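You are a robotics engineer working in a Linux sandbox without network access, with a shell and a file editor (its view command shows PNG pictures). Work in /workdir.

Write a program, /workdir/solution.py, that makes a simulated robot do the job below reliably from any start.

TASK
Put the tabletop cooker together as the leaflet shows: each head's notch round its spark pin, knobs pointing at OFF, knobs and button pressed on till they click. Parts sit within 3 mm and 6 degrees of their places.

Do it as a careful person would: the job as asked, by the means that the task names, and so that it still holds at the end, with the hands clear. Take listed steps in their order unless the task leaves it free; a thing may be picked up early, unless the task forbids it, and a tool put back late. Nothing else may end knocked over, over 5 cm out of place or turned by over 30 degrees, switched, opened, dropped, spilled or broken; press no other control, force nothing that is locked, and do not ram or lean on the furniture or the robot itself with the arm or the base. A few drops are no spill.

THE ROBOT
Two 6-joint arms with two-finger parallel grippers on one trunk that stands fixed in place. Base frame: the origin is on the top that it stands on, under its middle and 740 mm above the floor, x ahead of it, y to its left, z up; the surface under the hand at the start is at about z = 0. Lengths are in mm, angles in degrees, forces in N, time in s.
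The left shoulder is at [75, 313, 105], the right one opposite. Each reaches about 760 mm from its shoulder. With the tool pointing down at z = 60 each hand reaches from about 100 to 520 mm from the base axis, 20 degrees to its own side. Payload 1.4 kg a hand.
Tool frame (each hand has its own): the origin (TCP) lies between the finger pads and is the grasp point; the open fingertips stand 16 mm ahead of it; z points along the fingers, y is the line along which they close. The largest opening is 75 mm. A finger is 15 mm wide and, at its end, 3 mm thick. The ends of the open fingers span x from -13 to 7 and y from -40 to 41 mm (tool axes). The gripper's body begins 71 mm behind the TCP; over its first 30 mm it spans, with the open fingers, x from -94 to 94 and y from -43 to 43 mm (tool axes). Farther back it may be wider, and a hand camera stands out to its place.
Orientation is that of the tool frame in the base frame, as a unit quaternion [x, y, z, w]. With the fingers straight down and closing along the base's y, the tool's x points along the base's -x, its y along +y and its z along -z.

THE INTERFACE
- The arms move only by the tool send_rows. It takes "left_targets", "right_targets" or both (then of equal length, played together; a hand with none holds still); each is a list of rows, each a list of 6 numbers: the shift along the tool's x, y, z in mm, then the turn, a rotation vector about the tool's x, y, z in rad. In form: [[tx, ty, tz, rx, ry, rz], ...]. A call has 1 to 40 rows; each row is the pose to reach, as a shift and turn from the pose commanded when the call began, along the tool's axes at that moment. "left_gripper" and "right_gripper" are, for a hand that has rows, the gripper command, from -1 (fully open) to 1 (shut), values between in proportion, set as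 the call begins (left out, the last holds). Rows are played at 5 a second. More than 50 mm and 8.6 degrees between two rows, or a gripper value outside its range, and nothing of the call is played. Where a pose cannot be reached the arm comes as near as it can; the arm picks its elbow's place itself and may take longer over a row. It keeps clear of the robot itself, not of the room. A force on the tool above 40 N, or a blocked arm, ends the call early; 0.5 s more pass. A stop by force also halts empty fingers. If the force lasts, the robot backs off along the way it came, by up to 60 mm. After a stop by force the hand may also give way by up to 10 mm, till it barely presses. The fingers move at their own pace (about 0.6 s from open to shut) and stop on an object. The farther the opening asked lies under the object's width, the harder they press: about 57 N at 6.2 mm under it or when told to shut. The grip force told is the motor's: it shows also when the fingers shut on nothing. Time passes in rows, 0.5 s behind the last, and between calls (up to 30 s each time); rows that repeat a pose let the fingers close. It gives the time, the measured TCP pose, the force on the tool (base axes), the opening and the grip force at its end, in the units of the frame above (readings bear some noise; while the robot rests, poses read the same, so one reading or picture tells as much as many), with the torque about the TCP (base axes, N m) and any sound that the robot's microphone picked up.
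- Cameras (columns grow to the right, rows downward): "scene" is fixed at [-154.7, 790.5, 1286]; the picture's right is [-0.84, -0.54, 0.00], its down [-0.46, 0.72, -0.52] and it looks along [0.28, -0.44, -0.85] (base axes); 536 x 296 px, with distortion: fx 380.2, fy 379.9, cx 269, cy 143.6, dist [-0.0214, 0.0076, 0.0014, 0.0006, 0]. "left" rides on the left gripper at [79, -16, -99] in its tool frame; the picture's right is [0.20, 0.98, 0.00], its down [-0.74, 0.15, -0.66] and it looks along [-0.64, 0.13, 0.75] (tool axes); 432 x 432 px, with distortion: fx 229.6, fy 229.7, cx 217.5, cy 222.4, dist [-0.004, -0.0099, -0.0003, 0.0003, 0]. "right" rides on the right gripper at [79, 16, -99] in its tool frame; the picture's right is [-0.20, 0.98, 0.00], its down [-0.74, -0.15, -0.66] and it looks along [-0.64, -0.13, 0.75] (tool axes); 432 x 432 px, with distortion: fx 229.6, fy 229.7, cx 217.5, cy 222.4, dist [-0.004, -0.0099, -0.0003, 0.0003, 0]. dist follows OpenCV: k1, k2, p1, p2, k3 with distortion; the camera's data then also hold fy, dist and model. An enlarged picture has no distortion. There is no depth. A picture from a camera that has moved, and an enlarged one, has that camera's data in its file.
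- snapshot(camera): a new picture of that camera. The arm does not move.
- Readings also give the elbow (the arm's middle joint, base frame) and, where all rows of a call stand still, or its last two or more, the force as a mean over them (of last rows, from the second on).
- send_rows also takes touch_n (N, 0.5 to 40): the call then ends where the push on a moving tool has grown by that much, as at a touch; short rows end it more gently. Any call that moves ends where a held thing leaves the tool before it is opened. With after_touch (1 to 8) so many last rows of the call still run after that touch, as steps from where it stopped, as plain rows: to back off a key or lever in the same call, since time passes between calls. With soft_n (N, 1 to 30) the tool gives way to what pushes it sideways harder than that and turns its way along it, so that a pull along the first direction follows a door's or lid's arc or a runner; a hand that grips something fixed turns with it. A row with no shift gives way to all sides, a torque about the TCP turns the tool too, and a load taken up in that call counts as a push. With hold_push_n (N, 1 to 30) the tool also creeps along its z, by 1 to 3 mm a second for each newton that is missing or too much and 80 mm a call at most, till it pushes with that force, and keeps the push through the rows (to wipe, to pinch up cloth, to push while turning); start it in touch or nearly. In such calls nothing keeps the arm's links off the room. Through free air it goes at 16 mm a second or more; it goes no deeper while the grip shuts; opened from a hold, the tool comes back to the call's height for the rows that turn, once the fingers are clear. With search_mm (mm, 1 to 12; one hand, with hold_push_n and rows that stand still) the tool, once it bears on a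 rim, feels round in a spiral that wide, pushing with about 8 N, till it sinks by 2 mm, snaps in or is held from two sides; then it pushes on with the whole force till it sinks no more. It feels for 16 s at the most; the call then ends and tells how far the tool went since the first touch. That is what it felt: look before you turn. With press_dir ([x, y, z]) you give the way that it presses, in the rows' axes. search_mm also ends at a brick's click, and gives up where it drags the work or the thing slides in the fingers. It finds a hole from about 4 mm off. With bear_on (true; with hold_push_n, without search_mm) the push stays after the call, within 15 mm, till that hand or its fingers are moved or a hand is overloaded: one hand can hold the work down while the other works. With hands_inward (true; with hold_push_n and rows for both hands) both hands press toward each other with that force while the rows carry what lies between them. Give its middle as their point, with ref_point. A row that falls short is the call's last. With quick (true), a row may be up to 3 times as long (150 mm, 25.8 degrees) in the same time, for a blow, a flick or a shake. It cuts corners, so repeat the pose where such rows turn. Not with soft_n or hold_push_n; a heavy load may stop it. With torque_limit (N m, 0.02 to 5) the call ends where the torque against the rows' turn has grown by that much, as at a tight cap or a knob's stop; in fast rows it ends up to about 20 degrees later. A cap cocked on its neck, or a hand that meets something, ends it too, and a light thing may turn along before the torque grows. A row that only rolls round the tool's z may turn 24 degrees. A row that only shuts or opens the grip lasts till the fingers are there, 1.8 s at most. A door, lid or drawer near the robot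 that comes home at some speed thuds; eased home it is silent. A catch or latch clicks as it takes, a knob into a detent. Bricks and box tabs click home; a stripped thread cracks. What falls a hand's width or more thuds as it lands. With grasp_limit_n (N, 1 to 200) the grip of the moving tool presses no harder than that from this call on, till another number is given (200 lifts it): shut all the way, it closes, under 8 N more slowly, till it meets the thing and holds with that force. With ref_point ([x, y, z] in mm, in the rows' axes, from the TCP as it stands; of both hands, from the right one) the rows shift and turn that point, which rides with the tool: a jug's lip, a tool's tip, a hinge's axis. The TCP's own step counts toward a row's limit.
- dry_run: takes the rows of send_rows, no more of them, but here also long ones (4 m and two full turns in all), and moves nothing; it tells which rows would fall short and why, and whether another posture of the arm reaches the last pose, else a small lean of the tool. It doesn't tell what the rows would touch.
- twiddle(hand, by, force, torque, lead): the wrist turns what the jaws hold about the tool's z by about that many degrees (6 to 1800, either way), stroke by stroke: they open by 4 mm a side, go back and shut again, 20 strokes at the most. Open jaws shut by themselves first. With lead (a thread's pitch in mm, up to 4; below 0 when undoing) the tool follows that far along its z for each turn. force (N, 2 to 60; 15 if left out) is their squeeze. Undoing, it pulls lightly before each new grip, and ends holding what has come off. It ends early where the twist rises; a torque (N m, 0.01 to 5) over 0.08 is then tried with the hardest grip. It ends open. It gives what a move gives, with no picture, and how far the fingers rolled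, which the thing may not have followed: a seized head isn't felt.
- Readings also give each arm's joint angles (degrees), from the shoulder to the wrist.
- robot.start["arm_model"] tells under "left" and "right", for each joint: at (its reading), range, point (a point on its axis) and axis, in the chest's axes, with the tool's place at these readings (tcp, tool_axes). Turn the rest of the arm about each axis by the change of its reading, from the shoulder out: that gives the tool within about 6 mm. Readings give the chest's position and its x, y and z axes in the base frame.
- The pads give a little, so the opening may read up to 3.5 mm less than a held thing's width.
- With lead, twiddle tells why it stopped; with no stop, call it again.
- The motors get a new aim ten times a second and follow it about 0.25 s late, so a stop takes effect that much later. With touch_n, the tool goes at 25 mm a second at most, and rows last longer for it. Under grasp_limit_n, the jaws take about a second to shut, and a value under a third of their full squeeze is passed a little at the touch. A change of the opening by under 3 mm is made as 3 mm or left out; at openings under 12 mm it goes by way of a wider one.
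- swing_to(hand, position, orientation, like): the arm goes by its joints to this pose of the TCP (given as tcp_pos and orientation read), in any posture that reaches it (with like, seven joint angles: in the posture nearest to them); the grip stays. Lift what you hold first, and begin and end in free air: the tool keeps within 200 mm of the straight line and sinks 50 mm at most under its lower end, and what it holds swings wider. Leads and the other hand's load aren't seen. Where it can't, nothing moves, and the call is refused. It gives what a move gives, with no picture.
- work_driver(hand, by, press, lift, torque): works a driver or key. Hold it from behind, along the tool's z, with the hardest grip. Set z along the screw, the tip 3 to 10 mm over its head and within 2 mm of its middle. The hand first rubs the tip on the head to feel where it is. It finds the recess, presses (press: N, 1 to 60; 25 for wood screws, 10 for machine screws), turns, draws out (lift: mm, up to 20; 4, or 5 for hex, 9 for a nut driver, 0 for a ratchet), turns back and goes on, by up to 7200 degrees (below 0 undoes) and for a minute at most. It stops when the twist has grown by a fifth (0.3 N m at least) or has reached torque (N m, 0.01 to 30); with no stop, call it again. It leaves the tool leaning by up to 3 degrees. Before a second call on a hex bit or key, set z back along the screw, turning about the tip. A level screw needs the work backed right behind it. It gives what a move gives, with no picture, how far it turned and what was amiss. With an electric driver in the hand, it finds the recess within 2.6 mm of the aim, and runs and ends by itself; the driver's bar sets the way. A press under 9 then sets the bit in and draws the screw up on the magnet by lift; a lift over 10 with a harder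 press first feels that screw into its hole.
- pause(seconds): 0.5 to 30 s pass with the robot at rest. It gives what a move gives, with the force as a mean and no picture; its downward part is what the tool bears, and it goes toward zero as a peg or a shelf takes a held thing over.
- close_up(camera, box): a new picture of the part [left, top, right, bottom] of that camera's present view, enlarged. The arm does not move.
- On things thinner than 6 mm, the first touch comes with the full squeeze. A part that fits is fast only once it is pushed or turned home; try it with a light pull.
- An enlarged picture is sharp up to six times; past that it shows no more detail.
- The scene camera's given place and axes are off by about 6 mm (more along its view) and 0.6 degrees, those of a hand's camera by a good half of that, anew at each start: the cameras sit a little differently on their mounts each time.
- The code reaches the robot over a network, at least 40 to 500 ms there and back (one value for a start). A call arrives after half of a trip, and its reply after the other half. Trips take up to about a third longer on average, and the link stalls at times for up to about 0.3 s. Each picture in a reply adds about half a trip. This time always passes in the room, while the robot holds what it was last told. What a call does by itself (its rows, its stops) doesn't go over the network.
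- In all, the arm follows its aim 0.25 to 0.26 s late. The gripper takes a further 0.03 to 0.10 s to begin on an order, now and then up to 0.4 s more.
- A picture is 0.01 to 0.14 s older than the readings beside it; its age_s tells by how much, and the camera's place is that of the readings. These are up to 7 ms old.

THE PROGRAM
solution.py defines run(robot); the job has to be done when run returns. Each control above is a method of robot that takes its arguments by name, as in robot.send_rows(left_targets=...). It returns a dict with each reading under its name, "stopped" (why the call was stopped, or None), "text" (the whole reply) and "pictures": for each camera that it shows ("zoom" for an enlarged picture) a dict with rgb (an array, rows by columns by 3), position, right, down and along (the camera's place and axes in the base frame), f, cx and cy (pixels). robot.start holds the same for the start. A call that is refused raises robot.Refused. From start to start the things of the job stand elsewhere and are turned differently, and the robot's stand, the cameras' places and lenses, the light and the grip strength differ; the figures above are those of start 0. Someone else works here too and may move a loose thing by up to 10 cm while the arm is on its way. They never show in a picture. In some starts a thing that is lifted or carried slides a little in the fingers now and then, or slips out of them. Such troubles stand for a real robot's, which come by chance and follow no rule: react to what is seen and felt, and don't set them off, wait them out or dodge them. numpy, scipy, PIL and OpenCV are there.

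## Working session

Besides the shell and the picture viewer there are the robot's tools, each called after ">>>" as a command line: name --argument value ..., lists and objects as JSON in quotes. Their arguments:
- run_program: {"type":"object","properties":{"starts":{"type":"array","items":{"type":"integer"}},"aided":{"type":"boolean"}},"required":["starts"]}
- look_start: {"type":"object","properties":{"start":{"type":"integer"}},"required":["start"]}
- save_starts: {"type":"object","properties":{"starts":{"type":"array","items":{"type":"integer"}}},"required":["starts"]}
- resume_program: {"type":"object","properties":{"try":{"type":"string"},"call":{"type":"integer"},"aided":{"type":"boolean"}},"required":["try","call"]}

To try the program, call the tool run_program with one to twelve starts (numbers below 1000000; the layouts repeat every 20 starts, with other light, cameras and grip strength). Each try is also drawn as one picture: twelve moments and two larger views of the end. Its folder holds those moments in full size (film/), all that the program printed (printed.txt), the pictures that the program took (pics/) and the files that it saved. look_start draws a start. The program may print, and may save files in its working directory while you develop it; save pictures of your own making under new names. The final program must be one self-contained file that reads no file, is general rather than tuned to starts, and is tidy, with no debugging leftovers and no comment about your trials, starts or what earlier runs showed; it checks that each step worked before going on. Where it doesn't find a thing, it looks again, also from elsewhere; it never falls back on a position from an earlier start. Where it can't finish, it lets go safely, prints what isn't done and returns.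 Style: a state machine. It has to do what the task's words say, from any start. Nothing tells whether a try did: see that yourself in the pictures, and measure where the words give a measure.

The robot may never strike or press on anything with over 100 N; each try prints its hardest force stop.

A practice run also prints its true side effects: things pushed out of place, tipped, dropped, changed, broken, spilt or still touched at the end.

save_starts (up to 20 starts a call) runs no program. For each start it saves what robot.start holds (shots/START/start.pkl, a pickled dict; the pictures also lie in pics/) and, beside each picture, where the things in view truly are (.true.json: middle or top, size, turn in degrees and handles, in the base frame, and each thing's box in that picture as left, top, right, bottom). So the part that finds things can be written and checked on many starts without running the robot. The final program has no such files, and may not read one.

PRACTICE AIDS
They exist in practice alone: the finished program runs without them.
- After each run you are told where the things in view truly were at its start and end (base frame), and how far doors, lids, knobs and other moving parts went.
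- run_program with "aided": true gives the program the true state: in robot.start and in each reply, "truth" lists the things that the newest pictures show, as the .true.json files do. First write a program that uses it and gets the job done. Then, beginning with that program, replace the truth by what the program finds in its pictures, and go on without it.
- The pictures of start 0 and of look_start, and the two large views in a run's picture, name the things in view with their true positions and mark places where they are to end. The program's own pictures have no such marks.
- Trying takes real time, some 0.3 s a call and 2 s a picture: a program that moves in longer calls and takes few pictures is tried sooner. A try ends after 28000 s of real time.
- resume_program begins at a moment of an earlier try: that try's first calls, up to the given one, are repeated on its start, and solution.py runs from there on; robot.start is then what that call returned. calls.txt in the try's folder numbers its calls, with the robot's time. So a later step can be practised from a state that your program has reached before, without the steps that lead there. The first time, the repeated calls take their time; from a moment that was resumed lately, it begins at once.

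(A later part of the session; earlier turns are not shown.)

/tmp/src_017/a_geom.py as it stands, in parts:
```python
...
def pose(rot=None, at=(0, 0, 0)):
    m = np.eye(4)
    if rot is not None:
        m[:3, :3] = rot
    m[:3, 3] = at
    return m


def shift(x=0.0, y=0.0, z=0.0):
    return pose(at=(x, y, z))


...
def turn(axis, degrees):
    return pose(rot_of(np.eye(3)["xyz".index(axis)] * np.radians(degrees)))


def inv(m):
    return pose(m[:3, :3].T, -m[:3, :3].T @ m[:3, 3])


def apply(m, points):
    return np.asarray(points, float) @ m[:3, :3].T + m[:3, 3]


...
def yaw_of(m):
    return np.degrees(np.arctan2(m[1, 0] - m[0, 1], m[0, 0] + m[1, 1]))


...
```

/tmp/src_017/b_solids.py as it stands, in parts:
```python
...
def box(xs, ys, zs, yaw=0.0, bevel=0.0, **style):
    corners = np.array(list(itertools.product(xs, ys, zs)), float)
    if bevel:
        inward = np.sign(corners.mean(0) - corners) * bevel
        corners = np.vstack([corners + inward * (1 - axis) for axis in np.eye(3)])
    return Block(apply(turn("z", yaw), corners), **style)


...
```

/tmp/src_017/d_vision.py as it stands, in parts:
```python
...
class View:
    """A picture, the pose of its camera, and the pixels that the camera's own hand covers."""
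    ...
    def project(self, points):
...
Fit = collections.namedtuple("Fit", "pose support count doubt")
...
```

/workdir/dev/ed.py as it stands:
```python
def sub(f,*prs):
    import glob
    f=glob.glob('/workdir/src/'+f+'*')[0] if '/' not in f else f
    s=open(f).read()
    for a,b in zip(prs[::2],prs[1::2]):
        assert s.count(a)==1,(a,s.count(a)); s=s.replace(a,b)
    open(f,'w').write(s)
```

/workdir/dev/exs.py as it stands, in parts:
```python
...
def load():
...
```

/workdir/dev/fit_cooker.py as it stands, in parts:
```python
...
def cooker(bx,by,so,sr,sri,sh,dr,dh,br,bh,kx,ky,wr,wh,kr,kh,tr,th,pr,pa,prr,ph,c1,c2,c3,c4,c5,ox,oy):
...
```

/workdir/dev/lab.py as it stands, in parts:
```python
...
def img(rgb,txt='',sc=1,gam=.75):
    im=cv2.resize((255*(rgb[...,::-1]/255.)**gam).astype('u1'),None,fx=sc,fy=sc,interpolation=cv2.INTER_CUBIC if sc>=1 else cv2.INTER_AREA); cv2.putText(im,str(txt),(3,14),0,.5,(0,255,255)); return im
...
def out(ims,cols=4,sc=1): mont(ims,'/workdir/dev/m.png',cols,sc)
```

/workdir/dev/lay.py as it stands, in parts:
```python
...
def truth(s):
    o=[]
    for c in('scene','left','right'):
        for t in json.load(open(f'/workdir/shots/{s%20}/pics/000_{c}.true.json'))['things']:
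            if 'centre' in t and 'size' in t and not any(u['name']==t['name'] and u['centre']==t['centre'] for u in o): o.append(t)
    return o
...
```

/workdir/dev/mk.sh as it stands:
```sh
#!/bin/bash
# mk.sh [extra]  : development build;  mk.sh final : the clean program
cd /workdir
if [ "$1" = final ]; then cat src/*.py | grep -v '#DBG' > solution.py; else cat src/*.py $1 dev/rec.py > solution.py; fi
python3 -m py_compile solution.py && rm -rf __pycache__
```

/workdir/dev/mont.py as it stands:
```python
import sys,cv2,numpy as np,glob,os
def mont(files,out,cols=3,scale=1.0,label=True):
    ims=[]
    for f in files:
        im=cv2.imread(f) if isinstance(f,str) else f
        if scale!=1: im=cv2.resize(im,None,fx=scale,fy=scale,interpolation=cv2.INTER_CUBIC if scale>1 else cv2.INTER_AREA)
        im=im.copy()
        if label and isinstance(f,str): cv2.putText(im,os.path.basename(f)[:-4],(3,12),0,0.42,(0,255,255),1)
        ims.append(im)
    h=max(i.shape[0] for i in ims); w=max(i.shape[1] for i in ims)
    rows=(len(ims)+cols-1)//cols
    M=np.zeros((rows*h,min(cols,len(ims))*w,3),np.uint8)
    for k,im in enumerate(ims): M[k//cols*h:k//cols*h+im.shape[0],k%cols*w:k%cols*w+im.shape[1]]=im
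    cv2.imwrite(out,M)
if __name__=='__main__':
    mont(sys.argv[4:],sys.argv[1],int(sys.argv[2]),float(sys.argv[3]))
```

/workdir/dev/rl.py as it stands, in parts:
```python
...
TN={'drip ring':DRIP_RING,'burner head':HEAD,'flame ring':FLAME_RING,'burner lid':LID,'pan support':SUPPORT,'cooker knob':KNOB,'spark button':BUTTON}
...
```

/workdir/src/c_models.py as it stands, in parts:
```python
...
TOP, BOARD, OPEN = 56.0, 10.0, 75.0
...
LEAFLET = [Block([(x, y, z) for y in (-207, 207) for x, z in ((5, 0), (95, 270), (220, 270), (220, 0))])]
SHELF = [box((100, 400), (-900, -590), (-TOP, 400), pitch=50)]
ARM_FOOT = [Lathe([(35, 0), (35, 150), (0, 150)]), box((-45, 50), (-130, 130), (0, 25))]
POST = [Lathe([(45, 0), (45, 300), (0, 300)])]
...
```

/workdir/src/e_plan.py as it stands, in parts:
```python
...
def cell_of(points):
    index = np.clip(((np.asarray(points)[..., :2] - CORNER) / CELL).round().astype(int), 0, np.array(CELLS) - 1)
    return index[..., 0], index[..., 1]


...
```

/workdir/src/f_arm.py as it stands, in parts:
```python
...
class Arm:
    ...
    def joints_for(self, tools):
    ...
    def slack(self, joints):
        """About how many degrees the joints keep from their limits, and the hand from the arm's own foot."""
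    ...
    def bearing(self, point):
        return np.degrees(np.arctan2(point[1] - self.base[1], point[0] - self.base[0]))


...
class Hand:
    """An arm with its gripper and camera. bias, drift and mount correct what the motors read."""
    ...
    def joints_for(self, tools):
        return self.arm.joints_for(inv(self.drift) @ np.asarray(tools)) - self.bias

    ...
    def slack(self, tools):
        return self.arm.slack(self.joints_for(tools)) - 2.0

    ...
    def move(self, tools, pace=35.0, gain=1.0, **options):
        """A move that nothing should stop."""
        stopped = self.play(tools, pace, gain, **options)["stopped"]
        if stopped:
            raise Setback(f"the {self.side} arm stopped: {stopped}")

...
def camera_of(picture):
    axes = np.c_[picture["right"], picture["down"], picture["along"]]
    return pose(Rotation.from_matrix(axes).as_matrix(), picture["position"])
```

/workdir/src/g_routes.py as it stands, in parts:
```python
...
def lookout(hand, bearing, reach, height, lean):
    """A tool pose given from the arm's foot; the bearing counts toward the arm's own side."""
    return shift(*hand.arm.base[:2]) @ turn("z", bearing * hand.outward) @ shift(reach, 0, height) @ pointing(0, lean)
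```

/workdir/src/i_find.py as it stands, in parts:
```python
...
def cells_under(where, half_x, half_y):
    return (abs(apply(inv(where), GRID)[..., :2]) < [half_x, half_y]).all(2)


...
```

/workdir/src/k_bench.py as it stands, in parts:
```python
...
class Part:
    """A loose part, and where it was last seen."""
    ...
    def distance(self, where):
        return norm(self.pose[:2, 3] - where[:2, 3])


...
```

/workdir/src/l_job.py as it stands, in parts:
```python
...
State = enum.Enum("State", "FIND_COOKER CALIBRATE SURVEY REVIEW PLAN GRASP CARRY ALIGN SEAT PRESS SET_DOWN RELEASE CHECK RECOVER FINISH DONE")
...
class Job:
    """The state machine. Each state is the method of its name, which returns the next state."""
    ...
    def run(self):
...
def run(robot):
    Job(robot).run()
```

View /workdir/runs/018_start55/film/02_32s.png

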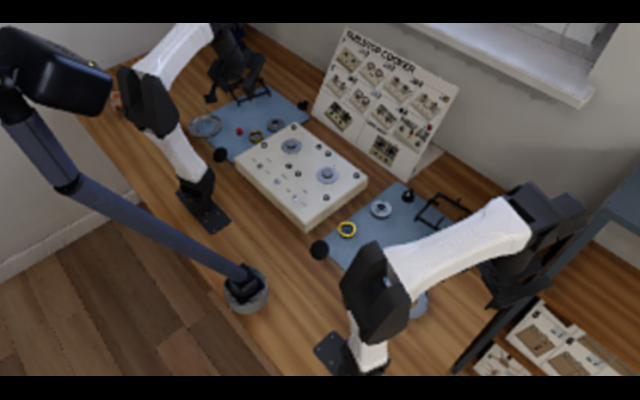

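```bash
cd /workdir/dev; cat > /tmp/sh.py <<'E'
import sys; sys.path.insert(0,'/workdir/dev')
from lab import *
ims=[]
for s in (12,15,0,6,13,9):
    st=pickle.load(open(f'/workdir/shots/{s}/start.pkl','rb')); p=st['pictures']['scene']
    v=View(p,camera_of(p)); c=[t for t in truth(s) if t['name']=='tabletop cooker'][0]
    ck=shift(c['centre'][0]-12,c['centre'][1],TOP)@turn('z',c['yaw']+90)
    im=img(p['rgb'],s,1.4)
    P=apply(ck,np.array([(100,-900,-TOP),(100,-590,-TOP),(400,-590,-TOP),(100,-590,-TOP),(100,-590,400)]))
    cv2.polylines(im,[(v.project(P)*1.4).astype(int)],False,(0,0,255))
    ims.append(im)
out(ims,2)
E
python3 /tmp/sh.py
```

```text
(no output)
```

View /workdir/dev/m.png

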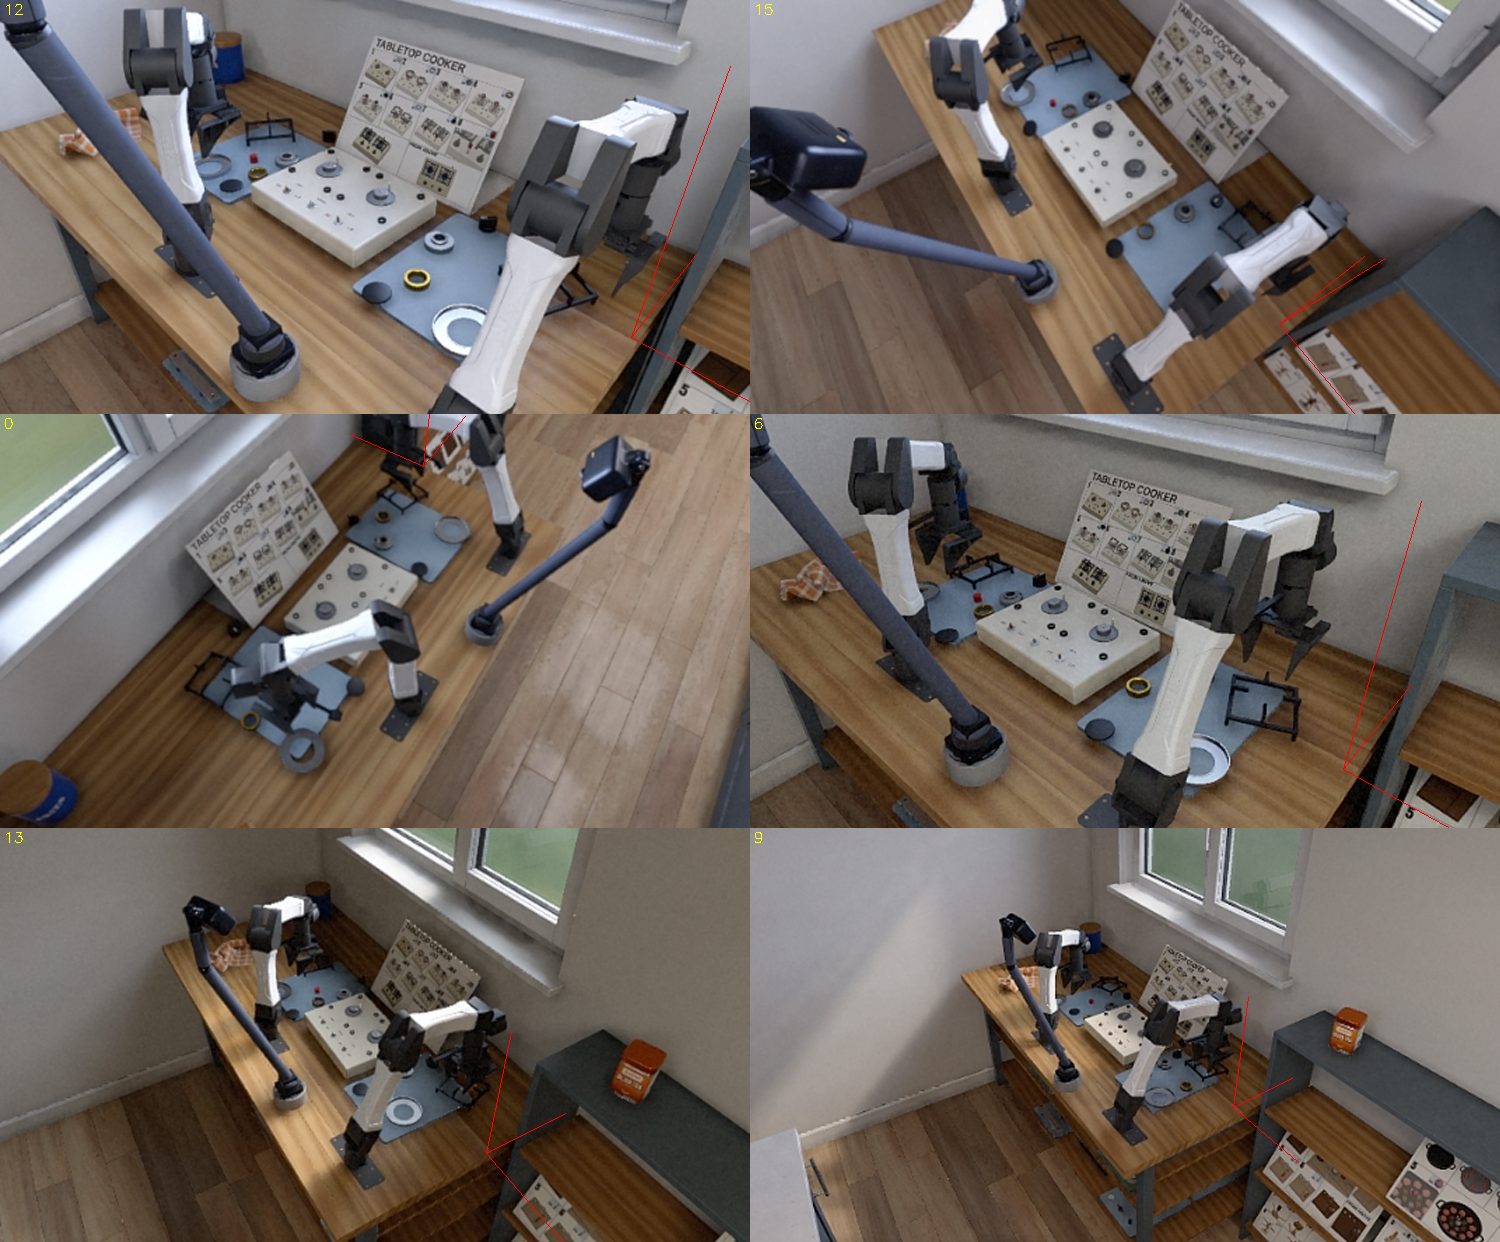

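```bash
cd /workdir/dev; cat p2.py; cat ../src/a_geom.py | sed -n 1,90p; grep -n "^def \|^class \|namedtuple" ../src/b_solids.py ../src/d_vision.py
```

```text
from rl import *
def lean_of(g): return round(np.degrees(np.arctan2(-g[2,0],-g[2,2])))
for r in sys.argv[2:]:
    R=Run(r); L=R.notes('loose')[0]; b=R.bench; b.ground=L['ground']; b.leaflet=L['leaflet']; b.loose=[Part(KN[n],m) for n,m in L['parts']]
    for kind,index in STEPS:
        ps_=[p for p in b.loose if p.kind is kind]
        if not ps_: continue
        p=min(ps_,key=lambda p:p.pose[1,3])
        for it in range(5):
            T,seat=b.terrain(but=p),b.cooker@kind.seats[index]; st=rested(kind,p.pose,b.ground); t=time.time()
            m=d=move_to_seat(b.hands,kind,st,seat,T)
            if d.cost>DETOUR+5: m=min(d,move_to_rest(b.hands,kind,st,seat,T,free_spots(T,b.cooker,kind.radius)),key=lambda m:m.cost)
            if m.hand is None: print(r,kind.name,'NO MOVE',pp(p.pose)); break
            if it or d.cost>float(sys.argv[1]): print(r,kind.name,index,pp(p.pose),m.hand.side,'%.1f %.1f'%(d.cost,m.cost),m.hold.width,'lean',lean_of(m.grasp),'cant',round(tilt_of(m.cant)),'seat' if m is d else pp(m.goal),m.hand.joints_for([p.pose@m.grasp@m.cant,m.goal@m.grasp]).round().astype(int).tolist(),'%.0fs'%(time.time()-t))
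            if m is d: break
            p.pose=shift(*m.goal[:2,3],b.ground[cell_of(m.goal[:3,3])])@turn('z',yaw_of(m.goal))
        b.loose.remove(p); b.seated[kind,index]=kind.seats[index]
h=b.hands[0]; print([round(h.joints_for(lookout(h,*l))[1]) for l in LOOKOUTS])
import collections
import enum
import functools
import itertools

import cv2
import numpy as np
from scipy.optimize import least_squares
from scipy.spatial import ConvexHull
from scipy.spatial.transform import Rotation

cv2.setNumThreads(1)

# ---------------------------------------------------------------- geometry
# Poses are 4 x 4 matrices in mm; angles are degrees, rotation vectors radians.

UP = np.array([0.0, 0.0, 1.0])
norm = np.linalg.norm


def pose(rot=None, at=(0, 0, 0)):
    m = np.eye(4)
    if rot is not None:
        m[:3, :3] = rot
    m[:3, 3] = at
    return m


def shift(x=0.0, y=0.0, z=0.0):
    return pose(at=(x, y, z))


def rot_of(vec):
    return cv2.Rodrigues(np.array(vec, float))[0]


def vec_of(rot):
    return Rotation.from_matrix(rot[:3, :3]).as_rotvec()


def turn(axis, degrees):
    return pose(rot_of(np.eye(3)["xyz".index(axis)] * np.radians(degrees)))


def inv(m):
    return pose(m[:3, :3].T, -m[:3, :3].T @ m[:3, 3])


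def apply(m, points):
    return np.asarray(points, float) @ m[:3, :3].T + m[:3, 3]


def unit(v):
    return v / np.maximum(norm(v, axis=-1, keepdims=True), 1e-9)


def nudge(m, step):
    """The pose m shifted by step[:3] and turned by step[3:] about its own origin (outer axes)."""
    return pose(rot_of(step[3:]) @ m[:3, :3], m[:3, 3] + step[:3])


def between(a, b):
    """The step that nudges pose a to pose b."""
    return np.r_[b[:3, 3] - a[:3, 3], vec_of(b[:3, :3] @ a[:3, :3].T)]


def yaw_of(m):
    return np.degrees(np.arctan2(m[1, 0] - m[0, 1], m[0, 0] + m[1, 1]))


def tilt_of(m):
    return np.degrees(np.arccos(np.clip(m[2, 2], -1, 1)))


def wrap(degrees, period=360.0):
    return (degrees + period / 2) % period - period / 2


def spread(mm, degrees):
    """Six standard deviations of a pose; each argument is one number or one for each axis."""
    return np.r_[np.ones(3) * mm, np.radians(np.ones(3) * degrees)]


../src/b_solids.py:5:def segments(ends, pitch):
../src/b_solids.py:14:class Lathe:
../src/b_solids.py:63:class Block:
../src/b_solids.py:89:class Lines:
../src/b_solids.py:103:def box(xs, ys, zs, yaw=0.0, bevel=0.0, **style):
../src/b_solids.py:111:def skin(solids):
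../src/b_solids.py:117:def first_hit(solids, eye, rays):
../src/d_vision.py:4:class View:
../src/d_vision.py:59:class Outline:
../src/d_vision.py:132:Fit = collections.namedtuple("Fit", "pose support count doubt")
../src/d_vision.py:135:def slide(view, solids, where, reach, others=()):
../src/d_vision.py:145:def fit(views, solids, start, leeway, others=(), prior=None, blur=(2.5, 1.0, 0.4)):
../src/d_vision.py:186:def fits_near(views, solids, guesses, reach, leeway, others=(), blur=(3.0, 2.0, 1.0, 0.4), prior=None):
```

```bash
cd /workdir/dev; python3 - <<'E'
from ed import sub
sub('g_','''    inward = [lookout(hand, hand.arm.bearing(end[:3, 3]) * hand.outward, 300, 190, 15) for end in (hand.tool, goal)]
''','''    detours = [[lookout(hand, hand.arm.bearing(end[:3, 3]) * hand.outward, *place) for end in (hand.tool, goal)]
               for place in ((300, 190, 15), (230, 190, 8), (170, 160, 0))]
''','(2, 3)), ([], inward))','(2, 3)), [[]] + detours)')
sub('k_','''(SHELF, self.cooker), (LEAFLET, self.leaflet), (POST, np.eye(4))]
        bodies += [(ARM_FOOT, shift(*hand.arm.base[:2])) for hand in self.hands]''','''(SHELF, pose(at=self.cooker[:3, 3])), (LEAFLET, self.leaflet)]
        bodies += [(POST, np.eye(4))] + [(ARM_FOOT, shift(*hand.arm.base[:2])) for hand in self.hands]''')
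sub('c_','box((100, 400), (-900, -590)','box((110, 400), (-900, -610)')
E
cat > mock.py <<'E'
"""mock.py FROM TO : kinematic dry runs of the whole job on shuffled layouts"""
from rl import *
import lab
G=lab.__dict__
TY=[130,80,80,80,130,80,130,80,80,130,80,80,230,130,80,180,30,80,80,-20]; TX=[-50 if s in(6,13) else 0 for s in range(20)]
def world(seed):
    rng=np.random.default_rng(seed)
    while 1:
        a,d=rng.integers(20,size=2); T=truth(a)
        if sum(t['name'] in TN for t in T)==13: break
    if seed%3==0: d=a
    off=np.array([TX[d]-TX[a],TY[d]-TY[a],0.])
    c=[t for t in T if t['name']=='tabletop cooker'][0]; ck=shift(*c['centre'][:2]+off[:2],TOP)@turn('z',c['yaw']+90)@shift(-12)
    ground=BOARD*(sum(cells_under(shift(*t['centre']+off)@turn('z',t['yaw']+90),160,125) for t in T if t['name']=='drying board')>0)
    P=[Part(TN[t['name']],shift(*t['centre'][:2]+off[:2],0)@turn('z',t['yaw']+90)) for t in T if t['name'] in TN]
    for p in P:
        for _ in range(30):
            m=shift(*rng.uniform(-25,25,2))@p.pose@turn('z',rng.uniform(-30,30))
            r=lambda k:min(k.radius,80)
            if all(q is p or q.distance(m)>r(q.kind)+r(p.kind)+8 for q in P) and (abs(apply(inv(ck),m[:3,3]))[:2]>np.array([120,160])+r(p.kind)+5).any(): p.pose=m; break
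        p.pose[2,3]=ground[cell_of(p.pose[:3,3])]
    return a,d,ck,ground,P,shift(563+TX[d],TY[d])
class Bot:
    Refused=KeyError
    def __init__(s,d): s.start=pickle.load(open(f'/workdir/shots/{d}/start.pkl','rb'))
def play(s,tools,pace=35.,gain=1.,width=None,**o):
    J=s.joints_for(tools); W.worst=min(W.worst,s.arm.slack(J).min()); W.calls+=1
    s.joints=s.sent=np.clip(J[-1],*(s.arm.limits+[.7,-.7]).T)
    if width is not None: s.width=width or W.job.move.hold.width
    return {'stopped':None}
class V: picture=None; camera=np.eye(4)
Hand.play=play; Hand.look=lambda s,*a:V
G['cooker_guesses']=lambda v:[W.ck]
G['cooker_near']=lambda *a:Fit(W.rough,1,100,None)
G['fit']=lambda views,solids,start,*a,**k:Fit(start,1,100,None)
def near(views,solids,guesses,*a,**k): return [Fit(guesses[0],1,100,None)]
G['fits_near']=near; G['calibrate_mount']=lambda *a:1; G['calibrate_joints']=lambda *a:W.ck; G['mark_shown']=lambda *a:1
class Ov:
    def __init__(s,*a): pass
    def leaflet(s): return W.leaflet
    def ground(s): return W.ground
    def guesses(s,kind,l): return [p.pose for p in W.P if p.kind is kind]
G['Overview']=Ov; G['poses_of']=lambda view,kind,guess,others:[Fit(shift(*guess[:2,3],W.ground[cell_of(guess[:3,3])])@turn('z',yaw_of(guess)),1,100,None)]
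def set_down(s): s.move.hand.move([s.move.goal@inv(s.held)]); return State.RELEASE
Job.set_down=set_down; Job.press=lambda s:State.RELEASE
class W: pass
class REC: n=0; last=collections.defaultdict(int)
G['REC']=REC; G['sound']=lambda:''
def d_(*a):
    if a[0]=='plan': W.plans.append((a[1],round(a[7],1)))
    if a[0]=='SETBACK': W.sb.append((G['STATE'][0],str(a[1])))
    if len(sys.argv)>3 and a[0] in('plan','SETBACK'): print(*a)
G['dbg']=d_; G['print']=lambda *a:None
for seed in range(int(sys.argv[1]),int(sys.argv[2])):
    a,d,W.ck,W.ground,W.P,W.leaflet=world(seed); rng=np.random.default_rng(seed)
    W.rough=shift(*rng.uniform(-30,30,2))@W.ck; W.worst=9; W.calls=0; W.plans=[]; W.sb=[]; t=time.time()
    W.job=Job(Bot(d)); W.job.run()
    print(seed,(int(a),int(d)),'ok' if len(W.job.bench.seated)==13 else 'FAIL',len(W.plans),'max',max(W.plans,key=lambda p:p[1],default=0),'slack %.1f'%W.worst,W.sb[:3],'%.0fs'%(time.time()-t),flush=True)
E
export OMP_NUM_THREADS=1 OPENBLAS_NUM_THREADS=1; (timeout 500 python3 mock.py 0 20 > /tmp/m0 2>&1 & timeout 500 python3 mock.py 20 40 > /tmp/m1 2>&1; wait); cat /tmp/m0 /tmp/m1 | sed 's/np.float64//'
```

```text
0 (17, 17) ok 13 max ('burner head', (6.6)) slack 2.0 [] 9s
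1 (15, 19) ok 15 max ('knob', (12.0)) slack 2.1 [] 17s
2 (16, 5) ok 14 max ('knob', (10.9)) slack 2.1 [] 12s
3 (16, 16) ok 14 max ('knob', (10.5)) slack 2.0 [] 12s
4 (14, 18) ok 15 max ('knob', (12.2)) slack 2.1 [] 22s
5 (0, 16) ok 14 max ('knob', (15.4)) slack 2.0 [] 17s
6 (18, 18) ok 13 max ('knob', (7.7)) slack 2.2 [] 11s
7 (18, 12) ok 14 max ('knob', (10.7)) slack 2.0 [] 12s
8 (14, 6) ok 13 max ('knob', (8.5)) slack 2.0 [] 14s
9 (19, 19) ok 14 max ('knob', (10.5)) slack 2.1 [] 17s
10 (15, 19) ok 15 max ('knob', (12.1)) slack 2.0 [] 23s
11 (2, 2) ok 13 max ('pan support', (6.0)) slack 2.1 [] 11s
12 (12, 12) ok 16 max ('knob', (17.0)) slack 2.1 [] 24s
13 (17, 17) ok 13 max ('burner head', (7.0)) slack 2.1 [] 11s
14 (1, 14) ok 13 max ('burner head', (4.7)) slack 2.2 [] 11s
15 (18, 18) ok 13 max ('burner head', (5.3)) slack 2.0 [] 11s
16 (16, 8) ok 14 max ('knob', (15.0)) slack 2.1 [] 17s
17 (14, 16) ok 14 max ('knob', (17.3)) slack 2.1 [] 18s
18 (17, 17) ok 13 max ('burner head', (5.7)) slack 2.0 [] 11s
19 (7, 18) ok 14 max ('knob', (10.8)) slack 2.0 [] 18s
20 (17, 5) ok 13 max ('burner head', (6.0)) slack 2.0 [] 8s
21 (6, 6) ok 14 max ('lid', (27.1)) slack 2.1 [] 10s
22 (15, 7) ok 15 max ('knob', (14.4)) slack 2.0 [] 16s
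23 (0, 13) ok 15 max ('lid', (24.0)) slack 2.0 [] 14s
24 (7, 7) ok 14 max ('knob', (10.9)) slack 2.0 [] 15s
25 (17, 0) ok 13 max ('burner head', (7.0)) slack 2.1 [] 10s
26 (17, 9) ok 13 max ('burner head', (8.3)) slack 2.1 [] 11s
27 (0, 0) ok 14 max ('knob', (12.7)) slack 2.0 [] 18s
28 (4, 17) ok 14 max ('knob', (11.6)) slack 2.0 [] 16s
29 (18, 1) ok 13 max ('burner head', (5.7)) slack 2.0 [] 11s
30 (2, 2) ok 13 max ('pan support', (5.9)) slack 2.1 [] 11s
31 (1, 9) ok 13 max ('lid', (9.6)) slack 2.2 [] 11s
32 (17, 3) ok 13 max ('burner head', (7.7)) slack 2.0 [] 11s
33 (17, 17) ok 13 max ('burner head', (7.4)) slack 2.1 [] 11s
34 (1, 0) ok 13 max ('pan support', (5.9)) slack 2.5 [] 11s
35 (2, 6) ok 13 max ('burner head', (9.4)) slack 2.1 [] 12s
36 (7, 7) ok 14 max ('knob', (11.4)) slack 2.1 [] 17s
37 (12, 13) ok 14 max ('knob', (10.5)) slack 2.1 [] 16s
38 (4, 9) ok 14 max ('knob', (12.1)) slack 2.0 [] 16s
39 (19, 19) ok 13 max ('burner head', (6.0)) slack 2.2 [] 11s
```

```bash
cd /workdir; dev/mk.sh; cd dev; export OMP_NUM_THREADS=1 OPENBLAS_NUM_THREADS=1; nohup nice timeout 5000 python3 mock.py 40 260 > /tmp/m2 2>&1 &
sleep 1
```

```text
(no output)
```

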